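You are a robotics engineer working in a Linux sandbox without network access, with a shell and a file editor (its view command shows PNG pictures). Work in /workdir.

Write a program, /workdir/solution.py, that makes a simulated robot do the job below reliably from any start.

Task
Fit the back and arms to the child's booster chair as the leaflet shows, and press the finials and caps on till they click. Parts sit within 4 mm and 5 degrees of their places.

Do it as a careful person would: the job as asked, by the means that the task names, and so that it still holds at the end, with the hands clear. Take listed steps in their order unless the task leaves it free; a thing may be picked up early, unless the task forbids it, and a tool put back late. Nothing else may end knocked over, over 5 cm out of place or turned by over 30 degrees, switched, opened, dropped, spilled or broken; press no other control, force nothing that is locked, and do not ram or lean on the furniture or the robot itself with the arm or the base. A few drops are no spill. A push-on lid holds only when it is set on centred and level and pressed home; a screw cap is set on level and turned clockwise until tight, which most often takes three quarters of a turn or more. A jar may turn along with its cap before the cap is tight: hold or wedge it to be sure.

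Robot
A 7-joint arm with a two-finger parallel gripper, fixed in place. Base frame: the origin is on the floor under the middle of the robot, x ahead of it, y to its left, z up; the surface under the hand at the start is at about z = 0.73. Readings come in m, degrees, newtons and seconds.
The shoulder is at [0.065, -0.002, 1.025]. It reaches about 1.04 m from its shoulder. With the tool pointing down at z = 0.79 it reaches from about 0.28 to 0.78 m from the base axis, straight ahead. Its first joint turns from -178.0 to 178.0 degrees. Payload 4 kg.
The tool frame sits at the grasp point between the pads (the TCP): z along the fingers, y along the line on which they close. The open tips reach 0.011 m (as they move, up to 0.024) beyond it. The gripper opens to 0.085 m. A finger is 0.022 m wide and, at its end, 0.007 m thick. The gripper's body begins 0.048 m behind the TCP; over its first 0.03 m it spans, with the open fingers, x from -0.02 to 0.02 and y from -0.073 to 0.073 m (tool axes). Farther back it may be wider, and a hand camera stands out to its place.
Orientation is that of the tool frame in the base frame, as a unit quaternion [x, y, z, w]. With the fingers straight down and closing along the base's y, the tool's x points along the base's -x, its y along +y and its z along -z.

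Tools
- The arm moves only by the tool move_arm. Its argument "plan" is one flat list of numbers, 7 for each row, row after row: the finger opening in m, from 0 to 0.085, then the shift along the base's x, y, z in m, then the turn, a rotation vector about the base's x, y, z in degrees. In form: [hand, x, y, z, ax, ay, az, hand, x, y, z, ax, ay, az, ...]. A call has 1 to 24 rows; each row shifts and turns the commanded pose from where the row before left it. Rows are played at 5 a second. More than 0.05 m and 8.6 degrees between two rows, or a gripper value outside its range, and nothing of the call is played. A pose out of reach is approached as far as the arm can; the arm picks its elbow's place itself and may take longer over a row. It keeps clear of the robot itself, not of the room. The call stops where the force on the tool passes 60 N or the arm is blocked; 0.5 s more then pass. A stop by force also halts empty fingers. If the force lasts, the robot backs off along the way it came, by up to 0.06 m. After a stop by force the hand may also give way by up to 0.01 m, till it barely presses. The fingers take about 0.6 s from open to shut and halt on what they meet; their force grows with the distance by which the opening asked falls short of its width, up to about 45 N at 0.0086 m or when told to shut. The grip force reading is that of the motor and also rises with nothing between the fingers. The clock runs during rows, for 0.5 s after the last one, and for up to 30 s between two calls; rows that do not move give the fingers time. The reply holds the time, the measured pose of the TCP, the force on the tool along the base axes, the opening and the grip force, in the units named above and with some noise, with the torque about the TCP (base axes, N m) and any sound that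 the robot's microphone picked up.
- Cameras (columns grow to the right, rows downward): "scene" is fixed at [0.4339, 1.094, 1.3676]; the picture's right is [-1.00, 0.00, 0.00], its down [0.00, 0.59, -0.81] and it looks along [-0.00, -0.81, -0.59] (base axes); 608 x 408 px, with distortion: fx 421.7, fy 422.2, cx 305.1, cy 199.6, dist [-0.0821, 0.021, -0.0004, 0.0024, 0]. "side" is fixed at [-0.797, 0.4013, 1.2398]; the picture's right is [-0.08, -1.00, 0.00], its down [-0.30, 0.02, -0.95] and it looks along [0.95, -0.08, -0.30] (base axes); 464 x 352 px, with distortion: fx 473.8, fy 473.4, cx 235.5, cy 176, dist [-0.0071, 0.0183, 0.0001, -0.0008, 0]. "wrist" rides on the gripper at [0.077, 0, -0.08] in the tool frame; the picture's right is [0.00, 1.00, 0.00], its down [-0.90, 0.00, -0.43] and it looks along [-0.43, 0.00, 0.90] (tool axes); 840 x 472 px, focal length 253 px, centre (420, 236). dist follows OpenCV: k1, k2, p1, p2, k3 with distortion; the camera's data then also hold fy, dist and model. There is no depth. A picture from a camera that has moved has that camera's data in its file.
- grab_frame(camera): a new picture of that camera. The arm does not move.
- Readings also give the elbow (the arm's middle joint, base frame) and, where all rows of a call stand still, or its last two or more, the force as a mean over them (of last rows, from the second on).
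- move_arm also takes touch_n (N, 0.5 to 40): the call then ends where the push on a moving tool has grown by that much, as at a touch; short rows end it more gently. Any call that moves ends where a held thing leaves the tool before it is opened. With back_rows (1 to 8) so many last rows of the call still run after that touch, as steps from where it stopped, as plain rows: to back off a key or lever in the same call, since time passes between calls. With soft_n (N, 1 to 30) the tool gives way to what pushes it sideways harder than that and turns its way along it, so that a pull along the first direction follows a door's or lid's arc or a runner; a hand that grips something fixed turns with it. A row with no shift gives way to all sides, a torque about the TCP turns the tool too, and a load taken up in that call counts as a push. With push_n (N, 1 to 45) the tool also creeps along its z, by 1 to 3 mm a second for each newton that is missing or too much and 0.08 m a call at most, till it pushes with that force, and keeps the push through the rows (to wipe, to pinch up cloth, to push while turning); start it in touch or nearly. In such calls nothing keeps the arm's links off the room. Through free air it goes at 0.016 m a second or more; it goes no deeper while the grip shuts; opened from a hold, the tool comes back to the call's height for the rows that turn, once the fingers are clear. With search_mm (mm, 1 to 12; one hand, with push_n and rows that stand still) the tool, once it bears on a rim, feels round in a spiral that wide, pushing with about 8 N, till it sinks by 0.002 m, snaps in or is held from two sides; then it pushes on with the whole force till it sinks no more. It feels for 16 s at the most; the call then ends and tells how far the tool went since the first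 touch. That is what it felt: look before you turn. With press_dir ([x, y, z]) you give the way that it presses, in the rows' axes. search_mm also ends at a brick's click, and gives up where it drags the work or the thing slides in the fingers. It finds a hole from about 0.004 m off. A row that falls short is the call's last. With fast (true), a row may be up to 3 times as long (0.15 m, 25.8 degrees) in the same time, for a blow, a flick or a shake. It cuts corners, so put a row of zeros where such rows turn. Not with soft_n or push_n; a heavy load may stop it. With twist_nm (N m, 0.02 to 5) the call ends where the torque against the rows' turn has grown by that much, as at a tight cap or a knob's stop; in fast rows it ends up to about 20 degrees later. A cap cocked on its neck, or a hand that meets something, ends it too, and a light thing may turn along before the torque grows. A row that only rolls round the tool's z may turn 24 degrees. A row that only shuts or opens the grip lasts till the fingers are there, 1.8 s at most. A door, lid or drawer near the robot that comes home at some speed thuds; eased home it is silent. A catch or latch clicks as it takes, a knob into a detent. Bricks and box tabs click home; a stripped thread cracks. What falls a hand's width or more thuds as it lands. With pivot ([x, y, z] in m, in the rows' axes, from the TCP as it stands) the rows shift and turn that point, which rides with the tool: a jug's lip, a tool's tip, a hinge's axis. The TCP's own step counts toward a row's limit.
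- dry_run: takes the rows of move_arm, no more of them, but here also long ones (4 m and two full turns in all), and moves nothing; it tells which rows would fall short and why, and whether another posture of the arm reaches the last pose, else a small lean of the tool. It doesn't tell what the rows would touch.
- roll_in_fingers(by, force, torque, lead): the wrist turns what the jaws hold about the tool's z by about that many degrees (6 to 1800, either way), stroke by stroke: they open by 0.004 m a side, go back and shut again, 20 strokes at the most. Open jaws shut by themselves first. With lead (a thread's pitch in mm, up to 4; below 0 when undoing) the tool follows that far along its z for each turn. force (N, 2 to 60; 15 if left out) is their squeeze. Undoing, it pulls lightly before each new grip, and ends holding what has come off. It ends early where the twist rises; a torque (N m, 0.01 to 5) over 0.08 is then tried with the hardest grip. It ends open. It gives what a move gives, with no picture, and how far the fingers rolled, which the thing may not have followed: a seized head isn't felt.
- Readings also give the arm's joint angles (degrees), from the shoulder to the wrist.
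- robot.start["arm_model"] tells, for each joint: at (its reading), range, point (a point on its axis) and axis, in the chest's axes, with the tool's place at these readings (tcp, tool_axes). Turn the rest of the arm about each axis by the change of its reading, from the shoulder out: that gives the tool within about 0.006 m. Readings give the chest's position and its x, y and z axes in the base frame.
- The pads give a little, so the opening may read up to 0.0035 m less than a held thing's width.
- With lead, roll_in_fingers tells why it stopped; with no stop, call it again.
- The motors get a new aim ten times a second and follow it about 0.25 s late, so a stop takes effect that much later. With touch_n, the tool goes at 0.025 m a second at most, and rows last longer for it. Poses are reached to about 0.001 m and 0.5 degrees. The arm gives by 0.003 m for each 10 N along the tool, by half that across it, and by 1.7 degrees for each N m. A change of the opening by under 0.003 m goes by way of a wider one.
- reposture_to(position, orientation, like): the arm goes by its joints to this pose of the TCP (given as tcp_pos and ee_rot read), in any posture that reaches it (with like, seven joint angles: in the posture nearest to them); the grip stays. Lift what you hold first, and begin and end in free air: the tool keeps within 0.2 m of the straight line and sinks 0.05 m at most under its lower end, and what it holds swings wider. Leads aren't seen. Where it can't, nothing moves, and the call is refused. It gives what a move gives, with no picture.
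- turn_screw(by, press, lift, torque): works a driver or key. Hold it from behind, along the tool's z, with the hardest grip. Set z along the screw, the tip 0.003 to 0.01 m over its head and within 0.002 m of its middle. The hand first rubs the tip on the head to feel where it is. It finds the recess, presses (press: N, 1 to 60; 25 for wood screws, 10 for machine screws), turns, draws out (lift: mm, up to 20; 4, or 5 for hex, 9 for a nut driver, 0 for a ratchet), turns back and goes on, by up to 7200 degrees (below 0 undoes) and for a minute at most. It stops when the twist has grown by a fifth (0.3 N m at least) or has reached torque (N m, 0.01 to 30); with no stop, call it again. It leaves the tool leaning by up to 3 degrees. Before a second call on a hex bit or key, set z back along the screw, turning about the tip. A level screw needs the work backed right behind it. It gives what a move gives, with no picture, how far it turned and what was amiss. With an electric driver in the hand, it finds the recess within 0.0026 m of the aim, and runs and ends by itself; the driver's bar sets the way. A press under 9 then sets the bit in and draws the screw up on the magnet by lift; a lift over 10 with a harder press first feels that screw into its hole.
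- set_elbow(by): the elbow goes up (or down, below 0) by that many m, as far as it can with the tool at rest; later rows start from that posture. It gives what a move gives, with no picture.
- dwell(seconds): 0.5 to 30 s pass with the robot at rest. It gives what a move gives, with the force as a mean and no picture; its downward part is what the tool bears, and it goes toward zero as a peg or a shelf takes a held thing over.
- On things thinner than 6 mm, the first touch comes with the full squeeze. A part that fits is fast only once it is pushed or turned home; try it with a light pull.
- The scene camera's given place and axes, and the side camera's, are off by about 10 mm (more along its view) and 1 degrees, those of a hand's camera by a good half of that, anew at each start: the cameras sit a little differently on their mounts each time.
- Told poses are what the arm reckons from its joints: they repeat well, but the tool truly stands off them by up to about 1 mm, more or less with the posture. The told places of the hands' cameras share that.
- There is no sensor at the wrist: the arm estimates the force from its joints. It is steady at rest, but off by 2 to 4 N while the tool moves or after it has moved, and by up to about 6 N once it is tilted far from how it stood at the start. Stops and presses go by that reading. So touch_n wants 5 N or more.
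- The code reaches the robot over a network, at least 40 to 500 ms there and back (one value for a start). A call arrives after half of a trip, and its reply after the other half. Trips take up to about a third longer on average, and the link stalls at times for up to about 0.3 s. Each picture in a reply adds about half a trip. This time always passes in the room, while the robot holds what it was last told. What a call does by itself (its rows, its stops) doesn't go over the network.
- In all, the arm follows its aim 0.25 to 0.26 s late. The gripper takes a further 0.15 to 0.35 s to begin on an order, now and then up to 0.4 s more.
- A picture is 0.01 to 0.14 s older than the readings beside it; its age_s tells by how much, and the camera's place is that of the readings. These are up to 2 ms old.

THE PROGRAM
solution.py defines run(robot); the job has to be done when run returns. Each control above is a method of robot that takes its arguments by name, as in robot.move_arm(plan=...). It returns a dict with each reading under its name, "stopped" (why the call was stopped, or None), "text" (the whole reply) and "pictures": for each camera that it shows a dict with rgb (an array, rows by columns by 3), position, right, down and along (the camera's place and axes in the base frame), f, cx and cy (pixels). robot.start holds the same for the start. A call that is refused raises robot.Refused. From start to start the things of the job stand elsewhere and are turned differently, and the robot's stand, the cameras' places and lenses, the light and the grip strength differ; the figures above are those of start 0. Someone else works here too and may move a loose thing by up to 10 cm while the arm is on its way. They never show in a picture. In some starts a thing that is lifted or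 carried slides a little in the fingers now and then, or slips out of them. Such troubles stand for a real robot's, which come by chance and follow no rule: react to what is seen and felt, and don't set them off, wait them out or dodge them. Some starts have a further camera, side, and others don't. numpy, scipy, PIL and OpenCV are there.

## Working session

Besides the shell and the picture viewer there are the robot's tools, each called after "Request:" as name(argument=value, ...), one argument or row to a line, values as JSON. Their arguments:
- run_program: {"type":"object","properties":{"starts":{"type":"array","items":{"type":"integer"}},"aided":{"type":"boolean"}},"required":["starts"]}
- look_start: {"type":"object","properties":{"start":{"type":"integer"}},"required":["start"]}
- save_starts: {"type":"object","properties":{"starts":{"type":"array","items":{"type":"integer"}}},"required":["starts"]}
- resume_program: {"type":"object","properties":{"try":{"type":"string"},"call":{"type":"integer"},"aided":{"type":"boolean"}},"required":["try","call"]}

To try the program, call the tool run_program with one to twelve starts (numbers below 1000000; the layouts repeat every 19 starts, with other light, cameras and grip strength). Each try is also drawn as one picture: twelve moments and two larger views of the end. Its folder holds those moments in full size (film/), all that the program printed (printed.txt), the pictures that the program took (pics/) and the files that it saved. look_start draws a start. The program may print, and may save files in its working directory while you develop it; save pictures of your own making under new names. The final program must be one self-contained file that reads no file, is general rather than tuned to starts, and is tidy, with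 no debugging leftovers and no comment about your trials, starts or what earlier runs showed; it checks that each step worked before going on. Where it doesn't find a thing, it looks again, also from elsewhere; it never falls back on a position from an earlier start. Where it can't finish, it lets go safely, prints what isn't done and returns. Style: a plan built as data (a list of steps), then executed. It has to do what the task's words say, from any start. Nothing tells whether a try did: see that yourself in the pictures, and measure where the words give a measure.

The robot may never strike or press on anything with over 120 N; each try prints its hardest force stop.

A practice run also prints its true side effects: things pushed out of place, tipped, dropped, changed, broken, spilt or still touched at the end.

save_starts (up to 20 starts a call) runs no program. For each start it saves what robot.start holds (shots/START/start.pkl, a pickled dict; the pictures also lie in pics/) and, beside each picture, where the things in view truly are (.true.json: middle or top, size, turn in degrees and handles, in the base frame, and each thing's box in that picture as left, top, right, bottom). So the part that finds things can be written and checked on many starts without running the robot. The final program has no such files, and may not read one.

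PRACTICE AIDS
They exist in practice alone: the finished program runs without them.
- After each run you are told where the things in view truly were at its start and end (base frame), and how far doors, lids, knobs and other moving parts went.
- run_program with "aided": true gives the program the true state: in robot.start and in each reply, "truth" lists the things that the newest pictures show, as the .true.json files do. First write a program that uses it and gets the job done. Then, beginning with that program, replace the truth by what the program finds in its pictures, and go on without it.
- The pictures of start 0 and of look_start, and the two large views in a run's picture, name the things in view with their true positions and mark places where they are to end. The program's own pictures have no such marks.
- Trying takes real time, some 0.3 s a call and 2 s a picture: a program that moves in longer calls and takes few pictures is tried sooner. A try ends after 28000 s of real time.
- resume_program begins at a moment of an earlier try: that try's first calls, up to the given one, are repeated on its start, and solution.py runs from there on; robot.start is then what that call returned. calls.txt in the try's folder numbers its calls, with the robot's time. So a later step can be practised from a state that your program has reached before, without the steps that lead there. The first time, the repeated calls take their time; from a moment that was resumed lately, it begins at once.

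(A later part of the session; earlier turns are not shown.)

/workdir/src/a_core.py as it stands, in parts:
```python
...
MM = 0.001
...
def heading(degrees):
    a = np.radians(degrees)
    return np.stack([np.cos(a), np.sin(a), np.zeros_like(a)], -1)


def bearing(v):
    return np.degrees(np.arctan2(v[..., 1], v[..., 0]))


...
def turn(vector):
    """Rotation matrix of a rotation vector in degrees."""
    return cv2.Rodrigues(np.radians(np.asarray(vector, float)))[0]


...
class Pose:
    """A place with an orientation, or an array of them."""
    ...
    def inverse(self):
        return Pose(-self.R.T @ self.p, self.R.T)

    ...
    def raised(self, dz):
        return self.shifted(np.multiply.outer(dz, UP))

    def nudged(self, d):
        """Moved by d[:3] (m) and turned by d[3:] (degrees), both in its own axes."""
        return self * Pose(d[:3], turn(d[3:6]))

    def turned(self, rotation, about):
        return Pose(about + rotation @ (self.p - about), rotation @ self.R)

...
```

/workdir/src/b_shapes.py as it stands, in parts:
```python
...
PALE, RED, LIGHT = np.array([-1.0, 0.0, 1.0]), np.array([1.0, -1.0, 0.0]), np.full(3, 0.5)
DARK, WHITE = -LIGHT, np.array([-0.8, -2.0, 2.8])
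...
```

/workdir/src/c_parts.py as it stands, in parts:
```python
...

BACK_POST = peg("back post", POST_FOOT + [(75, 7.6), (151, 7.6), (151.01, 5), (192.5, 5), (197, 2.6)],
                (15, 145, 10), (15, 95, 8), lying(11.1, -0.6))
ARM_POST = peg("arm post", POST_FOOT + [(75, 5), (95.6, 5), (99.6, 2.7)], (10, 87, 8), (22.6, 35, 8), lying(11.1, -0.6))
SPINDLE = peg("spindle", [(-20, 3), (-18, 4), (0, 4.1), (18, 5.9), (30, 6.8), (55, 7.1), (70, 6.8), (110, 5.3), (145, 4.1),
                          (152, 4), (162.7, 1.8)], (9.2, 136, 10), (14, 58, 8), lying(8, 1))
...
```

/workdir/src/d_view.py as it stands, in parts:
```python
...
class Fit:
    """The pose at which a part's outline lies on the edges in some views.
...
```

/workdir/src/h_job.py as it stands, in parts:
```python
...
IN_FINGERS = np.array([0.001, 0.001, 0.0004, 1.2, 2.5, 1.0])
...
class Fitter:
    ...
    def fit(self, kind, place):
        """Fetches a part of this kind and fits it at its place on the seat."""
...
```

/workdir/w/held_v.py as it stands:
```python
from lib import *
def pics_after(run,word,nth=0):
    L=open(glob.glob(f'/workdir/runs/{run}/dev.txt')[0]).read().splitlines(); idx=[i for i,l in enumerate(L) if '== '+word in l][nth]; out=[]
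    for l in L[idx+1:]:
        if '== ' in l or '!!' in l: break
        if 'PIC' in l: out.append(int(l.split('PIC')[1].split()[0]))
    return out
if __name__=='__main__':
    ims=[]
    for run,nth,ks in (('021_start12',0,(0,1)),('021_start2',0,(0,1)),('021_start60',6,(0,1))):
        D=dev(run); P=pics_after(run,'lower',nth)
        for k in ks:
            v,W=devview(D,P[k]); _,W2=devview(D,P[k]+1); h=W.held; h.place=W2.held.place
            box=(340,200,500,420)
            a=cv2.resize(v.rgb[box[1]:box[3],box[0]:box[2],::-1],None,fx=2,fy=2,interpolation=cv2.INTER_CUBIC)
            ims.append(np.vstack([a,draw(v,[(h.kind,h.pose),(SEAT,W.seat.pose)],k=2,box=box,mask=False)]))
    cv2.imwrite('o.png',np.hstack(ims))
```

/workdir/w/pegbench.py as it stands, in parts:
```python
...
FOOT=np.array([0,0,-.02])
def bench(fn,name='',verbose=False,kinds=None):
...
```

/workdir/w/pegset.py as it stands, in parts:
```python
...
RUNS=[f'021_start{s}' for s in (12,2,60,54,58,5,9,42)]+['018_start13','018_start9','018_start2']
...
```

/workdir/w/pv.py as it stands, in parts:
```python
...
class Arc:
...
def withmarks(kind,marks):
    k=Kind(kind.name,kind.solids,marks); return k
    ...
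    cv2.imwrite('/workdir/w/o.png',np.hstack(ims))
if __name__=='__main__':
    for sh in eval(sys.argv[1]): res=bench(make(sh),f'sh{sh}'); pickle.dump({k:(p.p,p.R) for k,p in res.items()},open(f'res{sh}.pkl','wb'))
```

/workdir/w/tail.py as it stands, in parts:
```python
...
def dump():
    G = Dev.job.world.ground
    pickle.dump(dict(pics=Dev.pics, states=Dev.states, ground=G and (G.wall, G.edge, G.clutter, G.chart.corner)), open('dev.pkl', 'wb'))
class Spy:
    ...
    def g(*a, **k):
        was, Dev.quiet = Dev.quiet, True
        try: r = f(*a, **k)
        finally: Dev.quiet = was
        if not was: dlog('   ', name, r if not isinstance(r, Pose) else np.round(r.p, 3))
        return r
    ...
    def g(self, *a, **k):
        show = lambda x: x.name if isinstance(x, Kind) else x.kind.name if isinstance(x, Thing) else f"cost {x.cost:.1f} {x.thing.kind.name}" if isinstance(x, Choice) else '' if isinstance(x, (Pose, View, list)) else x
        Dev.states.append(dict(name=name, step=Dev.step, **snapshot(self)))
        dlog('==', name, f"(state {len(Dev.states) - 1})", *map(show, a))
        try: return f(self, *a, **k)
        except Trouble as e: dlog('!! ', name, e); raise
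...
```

View /workdir/w/o.png

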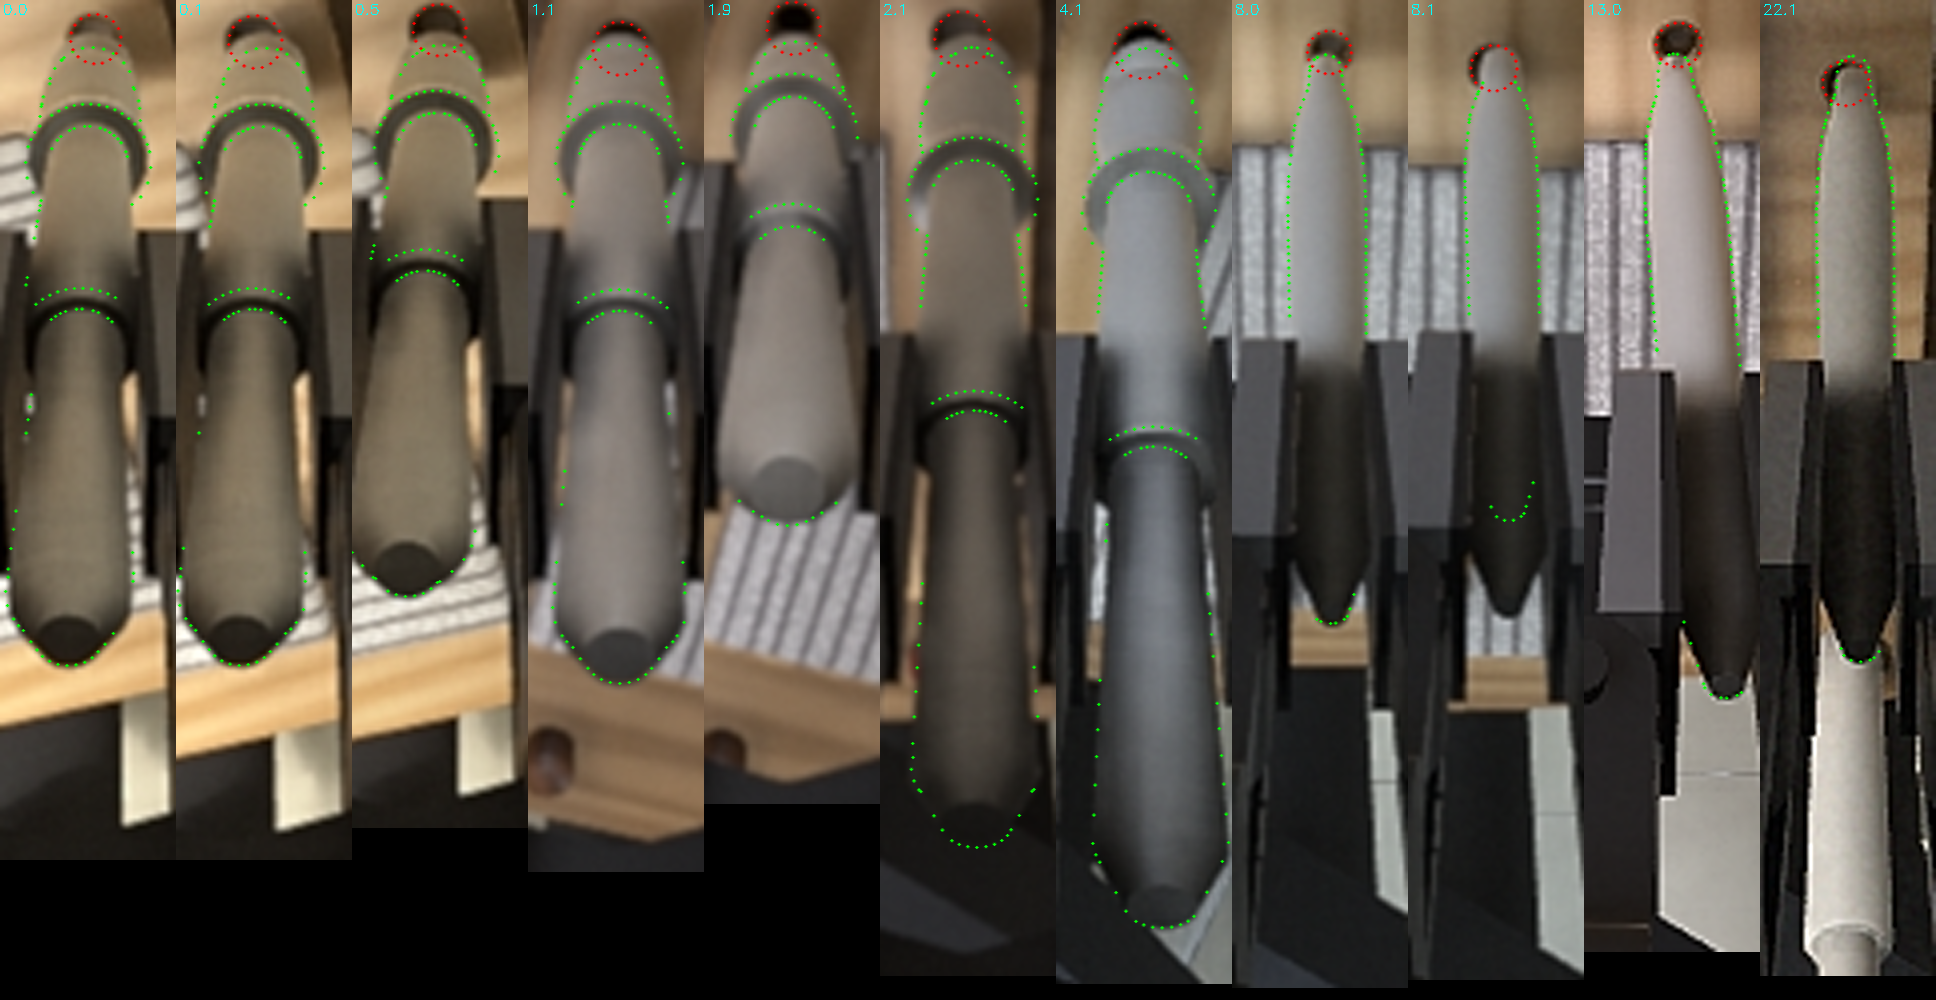

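```bash
cd /workdir/w; cat > pv2.py <<'E'
from pv import *
class Foot:
    def __init__(s,kind,tint): s.kind,s.tint=kind,tint
    def edges(s,eye):
        p,n=s.kind.solids[0].edges(eye); keep=(p[:,2]<0.035)&(n@heading(bearing(eye))>0.55)
        return p[keep],n[keep],np.tile(s.tint,(keep.sum(),1))
K3={BACK_POST:withmarks(BACK_POST,[Arc(75,11.9,DARK),Arc(75,7.6,LIGHT)]),ARM_POST:ARM_POST,SPINDLE:SPINDLE}
def make2(shade=1.0,c0=0.35,doubt=IN_FINGERS,reach=0.003,swings=(0,2.5,-2.5,5,-5,8,-8),bonus=3.0,tint=LIGHT,fine=0.004):
    def fn(v,kind,place):
        pose=v.tool*place; pads=v.tool.nudged([0,0,0.016,0,0,0])
        changes=[(0,s) for s in swings]+[(s,0) for s in (12,)]
        fits=[Fit(K3[kind],pose.turned(turn(sw*pads.R[:,1]),pads.p).raised(-sl*MM),[v],doubt*[1,1,6 if sl else 1,1,1,1],reach,v.hid,v.hole.p[2]+0.002,frame=pads,shade=shade) for sl,sw in changes]
        f=max(fits,key=lambda f:(f.support-c0)*f.count+bonus*(f is fits[0])); v.fit=f
        v.fine=g=Fit(Foot(kind,tint),f.pose,[v],np.array([0,0,0,0,2,0]),fine,v.hid,0,frame=pads)
        return v.tool.inverse()*g.pose
    return fn
if __name__=='__main__':
    res=bench(make2(),'foot',True); pickle.dump({k:(p.p,p.R) for k,p in res.items()},open(f'res.pkl','wb'))
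    for kn in ('back post','arm post','spindle'):
        print(kn,[round(float((v.fine.pose(FOOT)-v.fit.pose(FOOT))@v.tool.R[:,0]*1000),1) for r,k,p,vs in S if k==kn for v in vs[1:2]])
E
python3 pv2.py | awk '/^[0-9]/{k=$3; sub(/^[0-9]+ [^ ]+ (back |arm p|spind) */,""); a[k]=a[k] " | " $0; next} {print} END{for(k in a) print k, a[k]}'
```

```text
foot    back post  cons [3.   0.85] hit mean [ 0.7 -0. ] sd [1.  1.2] | |miss| q25/50 [2.  4.6] | true mean [-0.6  0.4] sd [1.4  0.63] max 4.0
foot    arm post   cons [0.25 0.19] hit mean [-0.4  0.2] sd [1.2 0.6] | |miss| q25/50 [1.5 2. ] | true mean [0.3 0.2] sd [0.83 0.72] max 2.1
foot    spindle    cons [1.4  0.26] hit mean [-0.3 -0.5] sd [2.1 1.5] | |miss| q25/50 [2.4 5.5] | true mean [1.3 0.7] sd [1.89 1.3 ] max 9.3
   72s
back post [0.0, 3.2, -0.6, 3.0, 1.7, 0.4, 0.5, 2.2, 0.6, 0.8, -3.3, 2.8, -0.4, 2.8, 1.6, 2.5, 1.2, 1.7, -0.0, 2.9, 0.1]
arm post [-0.3, -0.6, -0.3, -2.1, -0.8, -1.0, -0.3, -0.5, -0.3, -0.5, -0.7, -0.2, -0.2, -0.6, -0.4, -0.0, -3.1, -0.6, -0.2]
spindle [0.5, 0.0, -0.3, -0.1, -2.5, -0.6, -0.1, -0.6, -0.0, 0.3, 0.1, -0.0, -4.0, -3.3, -0.1, -0.0, 0.2, -0.1, 0.3, -0.2, -0.3, 0.1, -0.7, 0.0, -0.8, -0.2]
arm  | x(-2.1,-1.7) x(-0.8,-1.2) x(-3.1,-1.5) O(-0.4,-0.1) | O(0.3,0.2) | O(-1.0,-0.2) | O(0.7,0.6) | O(-2.1,-0.1) | x(-1.3,-0.5) O(-1.6,1.6) | x(-1.4,-0.2) x(-3.2,-0.6) x(-3.6,-0.1) O(1.3,0.3) | O(-2.2,-0.3) | x(-1.6,-0.2) O(0.1,0.1) | O(-0.4,-0.7) | O(1.6,-0.8) | O(1.5,-0.1) | O(-1.8,-0.3) | x(-1.2,-1.2) O(0.2,1.0) | O(-1.0,0.8) | x(-1.9,1.4) O(-0.4,0.3) | O(0.2,-0.1) | O(-1.9,0.7) | O(-0.7,1.1)
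back  | x(-2.1,-0.3) x(-1.6,-0.5) x(-4.5,0.7) x(-5.9,-0.5) x(-8.7,1.1) x(18.6,-2.2) x(16.5,-0.3) x(10.6,-5.1) x(8.3,-4.2) x(16.0,-5.3) x(6.7,-2.7) x(12.9,-4.3) x(10.0,-1.2) x(3.6,-7.8) x(7.1,-1.0) | x(-1.8,1.1) x(-1.8,-0.3) x(-3.1,-0.2) x(-0.2,-0.9) x(-3.3,3.3) x(-0.0,-1.2) x(-3.4,2.0) x(-5.0,-0.6) x(-6.3,0.5) O(1.5,0.3) | x(-4.0,-2.7) x(-0.1,-1.6) x(-4.2,-0.7) x(0.5,-0.6) x(-5.7,1.0) x(-1.6,-1.3) O(0.8,0.6) | O(-0.8,-0.1) | O(0.4,1.6) | O(0.3,0.5) | O(2.1,1.5) | O(-0.6,0.1) | O(1.4,-0.3) | O(2.5,0.7) | O(1.0,0.7) | O(-0.3,-0.3) | O(0.0,-0.3) | O(1.2,-0.6) | O(1.7,-0.3) | O(1.8,-4.0) | x(-1.3,-1.5) O(0.4,-0.4) | O(0.8,-1.9) | O(-1.3,0.2) | x(-0.8,1.9) x(-0.7,1.3) x(-3.0,-0.3) O(1.4,-0.4) | O(0.3,1.6)
spind  | x(-20.0,-5.1) x(-1.1,-3.3) x(1.9,-4.7) x(-7.1,0.2) x(-15.5,2.0) x(-5.6,-3.8) x(-5.7,2.1) x(-8.0,-3.6) x(-15.8,-1.4) x(-9.0,-3.3) x(-24.8,-0.1) x(-7.6,-3.6) x(-14.3,0.6) x(-7.5,-2.7) x(-7.5,4.0) | x(6.7,0.5) x(-1.7,0.6) x(-1.7,0.7) O(1.8,-1.1) | O(-0.3,-1.1) | O(-1.7,-0.7) | O(-1.3,-0.1) | x(1.6,-0.5) x(-1.5,-0.4) x(-7.5,-2.0) x(-4.6,-3.6) x(-8.5,-2.5) x(5.3,-2.8) O(6.7,1.8) | O(2.5,-0.6) | O(-0.9,-1.6) | O(-1.2,-1.1) | x(-0.4,-1.8) x(-3.4,-0.4) x(-3.1,-0.9) O(0.8,0.2) | x(-2.3,-0.1) O(0.1,0.6) | x(-2.8,1.3) O(-1.5,0.6) | x(-2.6,-0.6) O(-0.9,-0.2) | x(-1.6,0.8) O(-1.5,0.7) | O(0.0,0.6) | x(-0.3,-4.7) O(-5.8,-5.8) | O(0.6,-0.3) | O(0.4,-0.7) | O(-2.3,2.5) | x(-0.6,0.0) O(-0.4,-0.9) | O(-1.2,-1.8) | O(0.6,-0.8) | x(-1.5,0.6) O(-1.4,-0.1) | x(-3.2,-2.2) O(-0.4,-1.1) | x(-2.5,-0.3) O(0.2,-0.7) | O(-1.1,-0.5)
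```

```bash
cd /workdir/w; cat > t.py <<'E'
from pegset import *
E=[]
for run in RUNS[:8]:
    D=dev(run); cam=lambda P:Pose(P['cam']['position'],Rotation.from_matrix(np.column_stack([P['cam'][q] for q in ('right','down','along')])).as_matrix())
    Cs=[Pose(*P['state']['tool']).inverse()*cam(P) for P in D['pics']]
    C=Pose(np.median([c.p for c in Cs],0),Rotation.from_matrix([c.R for c in Cs]).mean().as_matrix())
    L=[s for s in D['states'] if s['name']=='lower']
    for nth in range(len(L)):
        ks=pics_after(run,'lower',nth)[:2]
        if len(ks)<2: continue
        e=[]
        for k in ks:
            P=D['pics'][k]; aim=Pose(*P['state']['aim']); f=[0,0,.17]
            e.append(np.r_[(Pose(*P['state']['tool'])(f)-aim(f))@aim.R,((cam(P)*C.inverse())(f)-aim(f))@aim.R]*1000)
        d=(Pose(*D['pics'][ks[1]]['state']['aim'])(f)-Pose(*D['pics'][ks[0]]['state']['aim'])(f))@aim.R*1000
        E.append(np.r_[e[0],e[1],d])
E=np.array(E); print(len(E))
print('b0',E[:,:6].mean(0).round(2),E[:,:6].std(0).round(2)); print('b1',E[:,6:12].mean(0).round(2),E[:,6:12].std(0).round(2))
d=E[:,6:12]-E[:,:6]; print('diff',d.mean(0).round(2),d.std(0).round(2)); print('reply-cam',(E[:,6:9]-E[:,9:12]).std(0).round(2))
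for i in (0,1): print('slope of b1 on b0, on step',np.linalg.lstsq(np.c_[E[:,3+i],E[:,12+i],np.ones(len(E))],E[:,9+i],rcond=None)[:2])
E
python3 t.py
```

```text
77
b0 [-0.59 -0.06  0.42 -0.6  -0.24  0.39] [1.07 0.93 0.82 1.06 0.98 0.79]
b1 [-0.46  0.04  0.57 -0.43  0.    0.55] [0.95 0.88 0.76 1.02 0.95 0.77]
diff [0.13 0.1  0.15 0.17 0.24 0.15] [0.69 0.65 0.53 0.66 0.57 0.41]
reply-cam [0.39 0.4  0.25]
slope of b1 on b0, on step (array([0.76975804, 0.00804321, 0.0522992 ]), array([28.59615164]))
slope of b1 on b0, on step (array([ 0.80382573, -0.01494844,  0.2020572 ]), array([21.93865099]))
```

```bash
cd /workdir; awk '/== lower/{c++} c==6' runs/021_start60/dev.txt | grep "held \|true\|TOUCH\|==" | cut -c1-150 | head -24; echo; awk '/== lower/{c++} c==5' runs/021_start42/dev.txt | grep "chair\|held \|true\|TOUCH\|==" | cut -c1-150 | head -30
```

```text
[130 258.4] == lower (state 45) 
[131 258.4]     held armrest sup 0.53 ends 0.40 n 113 pads [-1.2 -0.5  0.2] origin [-1.2 -0.4  0.2] [-0.2 -0.   0.2] lean 0.3 z 0.9885
[131 258.4]        true-held [ 2.  -0.1 -1.3] tilt 1
[133 261.6]     held armrest sup 0.66 ends 0.56 n 114 pads [ 0.1  0.1 -0.6] origin [-0.   0.1 -0.4] [-0.  -0.2 -0.1] lean 0.2 z 0.9778
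[133 261.6]        true-held [ 2.4  0.5 -0.9] tilt 1
[135 265.5]     held armrest sup 0.76 ends 0.64 n 113 pads [-0.3  0.1 -0.4] origin [-0.3  0.1 -0.4] [-0.   0.1  0.1] lean 0.3 z 0.9370
[135 265.5]        true-held [ 2.5 -0.  -0.7] tilt 1
[136 270.2]   move 16 {'touch_n': 8.0} [0.5371 0.9115] [32 12 10  0] F [-1.2, -0.1, -0.7] T [0.18, -0.18, 0.01] gap 30.0 stopped in row 16: TOUCH; the
[138 271.2]     held armrest sup 0.74 ends 0.68 n 92 pads [ 0.5  0.5 -0.3] origin [ 4.2  0.3 -9. ] [ 0.1 17.2 -0.3] lean 17.0 z 0.8999
[138 271.2]        true-held [-0.3 -0.5 -0.6] tilt 16
[140 275.6]     held armrest sup 0.65 ends 0.67 n 91 pads [-1.4 -0.6 -0.5] origin [-1.  -0.8 -2.6] [-0.1  3.8 -0.4] lean 4.1 z 0.8817
[140 275.6]        true-held [1.1 0.6 1.4] tilt 1
[141 279.0]   move 12 {'touch_n': 8.0} [0.5445 0.8868] [ 32  12 -10   0] F [-2.3, -1.7, -2.7] T [0.56, -0.63, -0.24] gap 30.0 stopped in row 11: TOUCH
[143 280.7]     held armrest sup 0.61 ends 0.61 n 91 pads [-1.  -0.  -0.4] origin [-0.8 -0.1 -1.1] [-0.1  1.4 -0.2] lean 2.0 z 0.8684
[143 280.7]        true-held [2.7 0.2 1.8] tilt 3
[144 283.2]   move 9 {'touch_n': 8.0} [0.5444 0.8923] [ 32  12 -11   0] F [-0.9, -0.3, -1.4] T [0.22, -0.26, -0.14] gap 30.0 stopped in row 6: TOUCH; 
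[146 284.9]     held armrest sup 0.68 ends 0.68 n 91 pads [ 0.4 -0.2 -0. ] origin [ 0.4 -0.1  0.5] [ 0.  -1.1  0.2] lean 0.3 z 0.8743
[146 284.9]        true-held [ 1.5 -0.   1.9] tilt 4
[147 287.4]   move 9 {'touch_n': 8.0} [0.5454 0.8923] [ 32  12 -10   0] F [-2.9, -1.7, 0.7] T [0.41, -0.32, -0.02] gap 30.0 stopped in row 7: TOUCH; t
[149 288.5]     held armrest sup 0.68 ends 0.69 n 90 pads [ 0.   0.1 -0.2] origin [ 0.1 -0.  -0.6] [-0.   0.8 -0.2] lean 0.7 z 0.8727
[149 288.5]        true-held [1.5 0.1 2.3] tilt 4
[150 290.9]   move 9 {'touch_n': 8.0} [0.5442 0.8933] [ 33  11 -11   0] F [-0.9, -1.0, -1.0] T [0.19, -0.05, -0.12] gap 30.0 stopped in row 6: TOUCH; 
[152 291.9]     held armrest sup 0.66 ends 0.67 n 90 pads [0.5 0.1 0.1] origin [0.4 0.1 0.6] [-0.  -1.1  0. ] lean 0.0 z 0.8733
[152 291.9]        true-held [ 1.  -0.2  2. ] tilt 4

[173 320.0] == lower (state 55) 
[174 320.0]     fit chair  sup 0.94 n 534 [ 0.4 -0.1 -0.5 -0.  -0.  -0. ] lean 0.0
[174 320.0]     held armrest sup 0.74 ends 0.47 n 116 pads [ 1.3 -0.   0. ] origin [1.  0.2 0.6] [-0.1 -1.1  0.4] lean 1.2 z 0.9889
[174 320.0]        true-held [ 0.5 -0.2 -0.2] tilt 0
[176 322.4]     fit chair  sup 0.92 n 534 [-0.3  0.5 -0.1  0.1  0.1 -0. ] lean 0.1
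[176 322.4]     held armrest sup 0.85 ends 0.64 n 116 pads [-0.6 -0.1  0.6] origin [-0.4 -0.1  0.3] [0.3 0.7 0.1] lean 0.6 z 0.9750
[176 322.4]        true-held [ 1.1 -0.3 -1. ] tilt 1
[178 326.1]     fit chair  sup 0.91 n 529 [ 0.2 -0.1 -0.2  0.   0.  -0. ] lean 0.0
[178 326.1]     held armrest sup 0.76 ends 0.58 n 115 pads [-0.1 -0.1  0.5] origin [-0.  -0.1  0.3] [-0.1  0.2 -0. ] lean 0.2 z 0.9352
[178 326.1]        true-held [ 1.1 -0.4 -0.8] tilt 1
[180 330.5]     fit chair  sup 0.88 n 530 [ 0.1 -0.  -0.4 -0.  -0.  -0.1] lean 0.0
[180 330.5]     held armrest sup 0.81 ends 0.70 n 94 pads [ 0.5 -0.  -0.7] origin [ 4.2 -0.3 -8.5] [ 0.  14.5 -0.4] lean 15.0 z 0.8927
[180 330.5]        true-held [-2.2  0.1 -1.1] tilt 16
[181 334.1]   move 18 {'touch_n': 8.0} [0.4852 0.906 ] [ 64 -19  -5   0] F [-1.2, 0.8, -1.6] T [-0.4, 0.02, -0.11] gap 30.0 stopped in row 12: TOUCH; 
[183 335.0]     fit chair  sup 0.82 n 475 [-0.3  0.3 -0.3 -0.   0.1 -0. ] lean 0.1
[183 335.0]     held armrest sup 0.70 ends 0.60 n 84 pads [-1.8 -0.1 -1.5] origin [ -0.3  -0.1 -11.6] [-0.  17.  -0.1] lean 16.9 z 0.8955
[183 335.0]        true-held [-1.5 -0.3 -0.8] tilt 17
[184 338.7]   move 22 {'touch_n': 8.0} [0.491  0.9218] [ 63 -18 -20   0] F [-1.3, 1.2, 0.1] T [-0.09, -0.2, 0.02] gap 30.0 stopped in row 13: TOUCH; t
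[186 339.6]     fit chair  sup 0.87 n 304 [-0.6 -0.3 -0.5 -0.  -0.   0.2] lean 0.0
[186 339.6]     held armrest sup 0.78 ends 0.68 n 86 pads [-1.3  0.3 -0.4] origin [-1.3  0.3 -1.3] [ 0.1  1.6 -0. ] lean 2.2 z 0.9043
[186 339.6]        true-held [-0.9 -0.8 -0.6] tilt 3
[187 342.1]   move 18 {'touch_n': 8.0} [0.4886 0.922 ] [ 63 -18 -23   1] F [-0.8, 1.0, 2.0] T [-0.1, -0.35, 0.12] gap 30.0 stopped in row 7: TOUCH; th
[189 343.0]     fit chair  sup 0.83 n 252 [-0.2  0.5 -0.4  0.  -0.   0.1] lean 0.0
[189 343.0]     held armrest sup 0.84 ends 0.81 n 86 pads [-2.8  0.4 -0.7] origin [-2.9  0.5 -1.6] [0.3 1.7 0.3] lean 1.1 z 0.9054
[189 343.0]        true-held [ 3.  -1.8  0. ] tilt 1
[190 345.4]   move 18 {'touch_n': 8.0} [0.4947 0.9252] [ 63 -18 -24   0] F [-1.1, 1.2, 1.8] T [-0.18, -0.37, 0.13] gap 30.0 stopped in row 6: TOUCH; t
[192 346.4]     fit chair  sup 0.05 n 4 [ 0.   0.2 -0.  -0.  -0.  -0.1] lean 0.0
```

```bash
cd /workdir; for s in 2 9 42; do echo "--- $s"; grep -B4 "!!  \(fit\|set_down\|take\) the part slipped" runs/021_start$s/dev.txt | grep -v "PIC\|fit \(chair\|arm\|fin\|cap\)" | cut -c1-260; done; grep -h "thud\|left the" runs/0*/dev.txt | cut -c1-250 | tail -8
```

```text
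--- 2
[ 91 153.3]   move 7 {'touch_n': 8.0} [0.4517 0.858 ] [41  5 -1  0] F [-0.5, -0.3, 0.1] T [-0.02, 0.02, -0.06] gap 24.8
[ 92 154.7]   move 1  [0.4517 0.8579] [41  5 -1  0] F [0.3, -0.6, 0.2] T [0.03, 0.17, -0.03] gap 10.0
[ 93 156.1]   move 3  [0.452  0.8981] [41  5 -1  0] F [0.1, -1.3, 1.1] T [0.07, 0.09, -0.09] gap 10.0
[ 94 159.2]   move 10  [0.5387 0.918 ] [72  2  0  1] F [0.7, -0.3, 1.4] T [-0.02, 0.09, -0.11] gap 0.0
[ 94 159.2] !!  fit the part slipped out of the fingers
--- 9
[214 377.0]   move 14 {'touch_n': 8.0} [0.7066 0.7569] [ 41 -41   0   0] F [-0.3, 0.7, 3.6] T [0.07, -0.06, 0.05] gap 37.2
[215 378.2]   move 1  [0.7076 0.757 ] [ 41 -41   0   0] F [-0.5, 0.3, 2.6] T [0.08, -0.05, -0.05] gap 22.8
[216 379.5]   move 3  [0.7069 0.7967] [ 41 -41   0   0] F [-0.4, 0.2, 1.6] T [0.07, -0.09, -0.03] gap 0.0
[216 379.5] !!  take the part slipped out of the fingers
[216 379.5] !!  fit the part slipped out of the fingers
--- 42
[ 30  73.4]   move 3  [0.3671 0.7968] [56  4  0  0] F [-1.2, 1.5, -0.7] T [-0.29, -0.15, -0.2] gap 20.8
[ 30  73.4] == set_down (state 10) cost 0.2 cap
[ 31  75.0]   move 4  [0.4547 0.7864] [77  0  0  0] F [-0.9, -0.5, 1.2] T [0.13, -0.22, 0.03] gap 20.8
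[ 32  77.0]   move 9 {'touch_n': 8.0} [0.4555 0.7675] [77  0  0  0] F [-0.3, 0.5, 0.3] T [-0.01, -0.22, -0.01] gap 0.0 stopped in row 7: the held thing left the tool; the commanded pose is now the measured one
[ 32  77.0] !!  set_down the part slipped out of the fingers
--
[152 282.3]   move 14 {'touch_n': 8.0} [0.7194 0.7556] [ 60 -44   9   0] F [-1.2, 0.2, 1.7] T [0.07, -0.14, 0.07] gap 45.6
[153 284.3]   move 1  [0.7196 0.756 ] [ 60 -44   9   0] F [-1.6, 0.6, 0.6] T [0.0, -0.34, -0.02] gap 30.0
[154 285.6]   move 3  [0.7193 0.7948] [ 60 -44   9   0] F [-0.7, 0.3, -0.6] T [0.05, -0.06, 0.09] gap 30.0
[155 289.1]   move 13  [0.5277 1.0148] [ 69 -18  10   0] F [-0.1, 0.3, 1.1] T [-0.18, -0.22, 0.0] gap 0.0 heard: thud stopped in row 12: the held thing left the tool; the commanded pose is now the measured one
[155 289.1] !!  fit the part slipped out of the fingers
[ 89 150.3]   move 9  [0.7194 0.7976] [ 79 -31  10   0] F [1.4, -1.1, -1.4] T [-0.01, 0.17, -0.24] gap 0.0 stopped in row 1: the held thing left the tool; the commanded pose is now the measured one
[151 279.5]   move 18  [0.5162 1.0596] [57  9 -1  0] F [0.1, 0.1, -2.9] T [0.01, 0.06, -0.13] gap 0.0 heard: thud, thud stopped in row 14: the held thing left the tool; the commanded pose is now the measured one
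[ 32  77.0]   move 9 {'touch_n': 8.0} [0.4555 0.7675] [77  0  0  0] F [-0.3, 0.5, 0.3] T [-0.01, -0.22, -0.01] gap 0.0 stopped in row 7: the held thing left the tool; the commanded pose is now the measured one
[155 289.1]   move 13  [0.5277 1.0148] [ 69 -18  10   0] F [-0.1, 0.3, 1.1] T [-0.18, -0.22, 0.0] gap 0.0 heard: thud stopped in row 12: the held thing left the tool; the commanded pose is now the measured one
```

```bash
cd /workdir; wc -l src/*.py w/*.py; cat src/a_core.py src/b_shapes.py
```

```text
   149 src/a_core.py
   183 src/b_shapes.py
    74 src/c_parts.py
   199 src/d_view.py
   127 src/e_arm.py
   280 src/f_world.py
   210 src/g_plan.py
   330 src/h_job.py
    47 w/ba0.py
    29 w/base0.py
    39 w/bench.py
    21 w/cam.py
     5 w/ed.py
    33 w/held_t.py
    17 w/held_v.py
    36 w/hm.py
    28 w/kin_t.py
    59 w/lib.py
    24 w/maps.py
    14 w/misses.py
     9 w/mkworlds.py
     9 w/mont.py
     7 w/only_survey.py
    44 w/pegbench.py
    29 w/pegset.py
    28 w/plan_t.py
    31 w/pv.py
    20 w/pv2.py
    16 w/reach.py
    29 w/shapefit.py
    22 w/survey.py
    24 w/surveys.py
    20 w/t.py
    27 w/t1.py
    15 w/t2.py
    14 w/t3.py
   105 w/tail.py
    15 w/thelp.py
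    14 w/truth.py
  2382 total
from collections import namedtuple
from contextlib import contextmanager

import cv2
import numpy as np
from scipy.spatial.transform import Rotation

UP = np.array([0.0, 0.0, 1.0])
DOWN = np.diag([1.0, -1.0, -1.0])
MM = 0.001


class Trouble(Exception):
    """A step did not work out."""


class Slipped(Trouble):
    """The part is no longer between the fingers."""


# --------------------------------------------------------------------------- geometry

def heading(degrees):
    a = np.radians(degrees)
    return np.stack([np.cos(a), np.sin(a), np.zeros_like(a)], -1)


def bearing(v):
    return np.degrees(np.arctan2(v[..., 1], v[..., 0]))


def wrap(degrees):
    return (degrees + 180.0) % 360.0 - 180.0


def norm(v):
    return np.linalg.norm(v, axis=-1)


def dot(a, b):
    return (a * b).sum(-1)


def unit(v):
    return v / np.maximum(norm(v), 1e-12)[..., None]


def apart(a, b):
    """Level distance between two places."""
    return norm(a[..., :2] - b[..., :2])


def at_height(p, z):
    return np.array([p[0], p[1], z], float)


def turn(vector):
    """Rotation matrix of a rotation vector in degrees."""
    return cv2.Rodrigues(np.radians(np.asarray(vector, float)))[0]


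def turn_between(a, b):
    """Rotation vector (degrees, base axes) that takes orientation a to b."""
    return Rotation.from_matrix(b @ a.T).as_rotvec(degrees=True)


def turn_onto(a, b):
    """The least rotation that takes direction a to direction b."""
    axis = np.cross(a, b)
    return turn(unit(axis) * np.degrees(np.arctan2(norm(axis), a @ b)))


def hand(yaw, pitch=0.0, roll=0.0):
    """Fingers down, camera toward yaw; pitch swings the tips to the camera's side, roll to tool y."""
    angles = np.stack(np.broadcast_arrays(yaw, -roll, -pitch), -1)
    return Rotation.from_euler("ZXY", angles, degrees=True).as_matrix() @ DOWN


class Pose:
    """A place with an orientation, or an array of them."""

    def __init__(self, p=(0, 0, 0), R=None):
        self.p = np.array(p, float)
        self.R = np.eye(3) if R is None else np.array(R, float)

    @classmethod
    def flat(cls, p, yaw):
        return cls(p, hand(np.asarray(yaw, float)) @ DOWN)

    @property
    def yaw(self):
        return bearing(self.R[:, 0])

    @property
    def lean(self):
        return float(np.degrees(np.arccos(np.clip(self.R[2, 2], -1, 1))))

    def __call__(self, points):
        return np.asarray(points, float) @ self.R.T + self.p

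    def __mul__(self, other):
        return Pose((self.R @ other.p[..., None])[..., 0] + self.p, self.R @ other.R)

    def __getitem__(self, index):
        return Pose(self.p[index], self.R[index])

    def inverse(self):
        return Pose(-self.R.T @ self.p, self.R.T)

    def local(self, points):
        return (np.asarray(points, float) - self.p) @ self.R

    def shifted(self, d):
        return Pose(self.p + d, self.R)

    def raised(self, dz):
        return self.shifted(np.multiply.outer(dz, UP))

    def nudged(self, d):
        """Moved by d[:3] (m) and turned by d[3:] (degrees), both in its own axes."""
        return self * Pose(d[:3], turn(d[3:6]))

    def turned(self, rotation, about):
        return Pose(about + rotation @ (self.p - about), rotation @ self.R)

    def carry(self, balls):
        """Balls (x, y, z, radius) given in this frame, in the outer one."""
        centres = balls[:, :3] @ self.R.swapaxes(-1, -2) + self.p[..., None, :]
        return np.concatenate([centres, np.broadcast_to(balls[:, 3:], centres.shape[:-1] + (1,))], -1)


def gather(poses):
    return Pose([pose.p for pose in poses], [pose.R for pose in poses])


def rod(a, b, radius):
    """A row of balls from a to b."""
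    count = int(np.ceil(norm(np.subtract(a, b)) / radius)) + 1
    return np.column_stack([np.linspace(a, b, count), np.full(count, radius)])


def behind(balls, eye, points):
    """Which of the points the balls hide from the eye."""
    to, rays = balls[:, :3] - eye, points - eye
    along = unit(rays) @ to.T
    grazing = np.sqrt(np.maximum(dot(to, to) - balls[:, 3] ** 2, 1e-9))
    return ((along > grazing) & (along < norm(rays)[..., None])).any(-1)


# --------------------------------------------------------------------------- shapes

# What sets a surface off from the table's wood, as weights of red, green and blue.
PALE, RED, LIGHT = np.array([-1.0, 0.0, 1.0]), np.array([1.0, -1.0, 0.0]), np.full(3, 0.5)
DARK, WHITE = -LIGHT, np.array([-0.8, -2.0, 2.8])


def rim_edges(points, outward, eye):
    """Normals of the planes through the eye that touch a level rim at these points."""
    normals = unit(np.cross(np.cross(UP, outward), points - eye))
    return normals * np.sign((normals * outward).sum(1, keepdims=True))


class Lathe:
    """A turned solid round z, from (height, radius) pairs in mm."""

    def __init__(self, tint, profile):
        self.tint = tint
        self.z, self.r = np.array(profile, float).T * MM
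        heights = np.linspace(self.z[0] + 0.004, self.z[-1] - 0.004, int(np.ptp(self.z) / 0.006) + 1)
        self.balls = np.array([[0, 0, z, self.radius(z + np.linspace(-3, 3, 7) * MM).max()] for z in heights])

    def radius(self, z):
        return np.interp(z, self.z, self.r)

    def distance(self, p):
        side = np.hypot(p[..., 0], p[..., 1]) - self.radius(p[..., 2])
        end = np.maximum(self.z[0] - p[..., 2], p[..., 2] - self.z[-1])
        return np.where((side > 0) & (end > 0), np.hypot(side, end), np.maximum(side, end))

    def edges(self, eye):
        """Points and normals of the outline as seen from the eye."""
        z = np.arange(self.z[0] + 0.0005, self.z[-1], 0.0025)
        r = self.radius(z)
        slope = (self.radius(z + 1e-5) - r) / 1e-5
        cosine = (r + slope * (eye[2] - z)) / max(np.hypot(eye[0], eye[1]), 1e-6)
        z, r, slope, angle = (v[abs(cosine) < 1] for v in (z, r, slope, np.degrees(np.arccos(cosine.clip(-1, 1)))))
        points, normals = [], []
        for side in (-1, 1):
            out = heading(bearing(eye) + side * angle)
            points.append(out * r[:, None] + np.outer(z, UP))
            normals.append(unit(out - np.outer(slope, UP)))
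        out = heading(np.arange(0.0, 360.0, 15.0) + bearing(eye))
        for height, radius in zip(self.z, self.r):
            points.append(out * radius + height * UP)
            normals.append(rim_edges(points[-1], out, eye))
        points, normals = np.vstack(points), np.vstack(normals)
        beside = points + 0.00025 * normals
        along = unit(beside - eye)[:, None] * (0.1 * np.linspace(-1, 1, 61) ** 3)[:, None]
        outer = self.distance(beside[:, None] + along).min(1) > 0.00015
        return points[outer], normals[outer]


class Slab:
    """A board with round corners; sizes in mm. With solid, its sides are tinted like its top."""

    def __init__(self, tint, length, width, low, high, corner, middle=(0, 0), solid=False):
        self.tint, self.solid = tint, solid
        self.half = np.array([length, width, high - low]) * MM / 2
        self.middle = np.array([*middle, (low + high) / 2]) * MM
        core, points, outward = self.half[:2] - corner * MM, [], []
        for quarter, signs in enumerate([(1, 1), (-1, 1), (-1, -1), (1, -1)]):
            a, b = np.r_[core * signs, 0], np.r_[core * (-signs[1], signs[0]), 0]
            straight = np.linspace(a, b, int(norm(a - b) / 0.004) + 2)
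            points += [a] * 3 + list(straight)
            outward += list(heading(90.0 * quarter + np.r_[22, 45, 68, np.full(len(straight), 90)]))
        self.outward = np.array(outward)
        self.rim = np.array(points) + self.outward * corner * MM + self.middle
        radius = 1.2 * self.half.min()
        counts = np.maximum(np.round(self.half / radius * 1.3), 1).astype(int)
        steps = [np.linspace(-1, 1, n) * max(h - self.half.min(), 0) if h > radius else [0.0]
                 for h, n in zip(self.half, np.maximum(counts, 2))]
        grid = np.stack(np.meshgrid(*steps), -1).reshape(-1, 3) + self.middle
        self.balls = np.column_stack([grid, np.full(len(grid), radius)])

    def distance(self, p):
        out = abs(p - self.middle) - self.half
        return np.linalg.norm(np.maximum(out, 0), axis=-1) + np.minimum(out.max(-1), 0)

    def edges(self, eye):
        facing = ((eye - self.rim) * self.outward).sum(1) > 0
        above = np.sign(eye[2] - self.middle[2])
        points = self.rim + np.outer(np.where(facing & self.solid, -above, above), UP) * self.half[2]
        return points, rim_edges(points, self.outward, eye)


class Hole:
    """The mouth of a hole in an upper face; sizes in mm."""
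    tint = DARK

    def __init__(self, x, y, z, diameter):
        self.middle, self.radius = np.array([x, y, z]) * MM, diameter * MM / 2

    def edges(self, eye):
        out = heading(np.arange(0.0, 360.0, 15.0))[:24 * int(eye[2] > self.middle[2])]
        points = self.middle + self.radius * out
        return points, rim_edges(points, out, eye)


def sign(tint, length, width, z, inset, outset, middle=(0, 0), count=32):
    """What to search for: (inner point, outer point, tint) round an outline; sizes in mm."""
    slab = Slab(tint, length, width, z, z + 1, min(length, width) / 2 if length == width else 2, middle)
    way = np.r_[0, np.cumsum(np.linalg.norm(np.diff(slab.rim, axis=0), axis=1))]
    return [(slab.rim[i] - inset * MM * slab.outward[i], slab.rim[i] + outset * MM * slab.outward[i], tint)
            for i in np.searchsorted(way, (np.arange(count) + 0.5) / count * way[-1])]


# A way to lie on a level surface, and the signs by which it is found; they repeat after a turn by period.
Rest = namedtuple("Rest", "signs period pose", defaults=[Pose()])


class Kind:
    """A part in its own axes: its shape, how it may lie and how it is handled.

    spins leave it alike; stages are the heights over its place (mm) at which it is lined up on its
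    way down; shade is how much edges of any colour count when it is followed by eye."""

    def __init__(self, name, solids, marks=(), rests=(), grips=(), hooks=(), spins=range(0, 360, 15), stages=(), shade=0.0):
        self.name, self.solids, self.marks, self.rests, self.grips, self.hooks = name, solids, list(marks), rests, grips, hooks
        self.balls, self.round, self.shade = solids[0].balls, isinstance(solids[0], Lathe), shade
        self.spins, self.stages = Pose.flat(np.zeros((len(spins), 3)), spins), np.array(stages) * MM

    def distance(self, points):
        return np.min([solid.distance(points) for solid in self.solids], axis=0)

    def edges(self, eye):
        found = [(*piece.edges(eye), piece.tint) for piece in self.solids + self.marks if piece.tint is not None]
        return (np.vstack([f[0] for f in found]), np.vstack([f[1] for f in found]),
                np.vstack([np.tile(f[2], (len(f[0]), 1)) for f in found]))


CAMERA = np.array([0.077, 0.0, -0.08])


def fingertip(gap):
    """How far the fingertips stand beyond the TCP at this opening."""
    return float(np.interp(gap, [0.0, 0.02, 0.04, 0.06, 0.085], [0.0243, 0.0238, 0.022, 0.0185, 0.011]))


class Grip:
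    """Ways to take a part where it is this wide, as the tool in the part's axes; sizes in mm.

    The pads meet it at this height and at one of the places along it, bite short of the fingertips.
    After a rolled grasp it turns flat to the pads, which gives the hold. A rough grip only serves to move it elsewhere on the table."""

    def __init__(self, width, height, bite, pitches, places=(0,), yaws=(0,), rolls=(0,), rough=False):
        self.width, self.opening, self.rough = width * MM, (width + 15) * MM, rough
        x, yaw, pitch, roll = (v.ravel() for v in np.meshgrid(places, yaws, pitches, rolls))
        self.depth, points = fingertip(self.width) - bite * MM, np.column_stack([x, 0 * x, 0 * x + height]) * MM
        self.grasps, self.holds = (Pose(points - self.depth * R[..., 2], R) for R in (hand(yaw, pitch, roll), hand(yaw, pitch)))
        self.costs = (x / 50) ** 2 + rough


HOOK_OPENING = 0.07


def hooks(slab, depth, yaws):
    """Tool poses with both fingertips behind a side of the slab, depth (mm) below its top."""
    poses = []
    for yaw in yaws:
        for pitch in range(0, 45, 4):
            out = abs(heading(yaw)) @ slab.half + 0.008 + depth * MM * np.tan(np.radians(pitch))
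            corner, R = slab.middle + out * heading(yaw) + (slab.half[2] - depth * MM) * UP, hand(yaw, pitch)
            poses.append(Pose(corner - R @ [-0.011, 0, fingertip(HOOK_OPENING)], R))
    return poses


def hand_balls(gap):
    """The gripper, its camera and the wrist as balls in the tool's axes."""
    tip, inner, shut = fingertip(gap), gap / 2, 1 - gap / 0.085
    balls = [rod((0, -0.016, -0.07), (0, 0.016, -0.07), 0.022), rod((0, 0, -0.108), (0, 0, -0.14), 0.041),
             rod((0, 0, -0.17), (0, 0, -0.31), 0.047), rod((0.056, -0.032, -0.15), (0.056, 0.032, -0.15), 0.02),
             [[-0.04, 0, -0.097, 0.027], [0.055, 0, -0.112, 0.012], [0.083, 0, -0.092, 0.023]]]
    for side in (-1, 1):
        knuckle = (0, side * (0.06 - 0.007 * shut), -0.088 + 0.024 * shut)
        balls += [rod((0, side * (inner + 0.021), tip - 0.049), knuckle, 0.012), rod(knuckle, (0, side * 0.03, -0.085), 0.012)]
        for x in (-1, 1):
            balls += [rod((x * 0.007, side * (inner + 0.004), tip - 0.004), (x * 0.007, side * (inner + 0.004), tip - 0.02), 0.0042),
                      rod((x * 0.005, side * (inner + 0.008), tip - 0.026), (x * 0.005, side * (inner + 0.008), tip - 0.034), 0.008),
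                      rod((x * 0.01, side * (inner + 0.011), tip - 0.043), (x * 0.01, side * 0.013, -0.075), 0.0095)]
    return np.vstack(balls)
```

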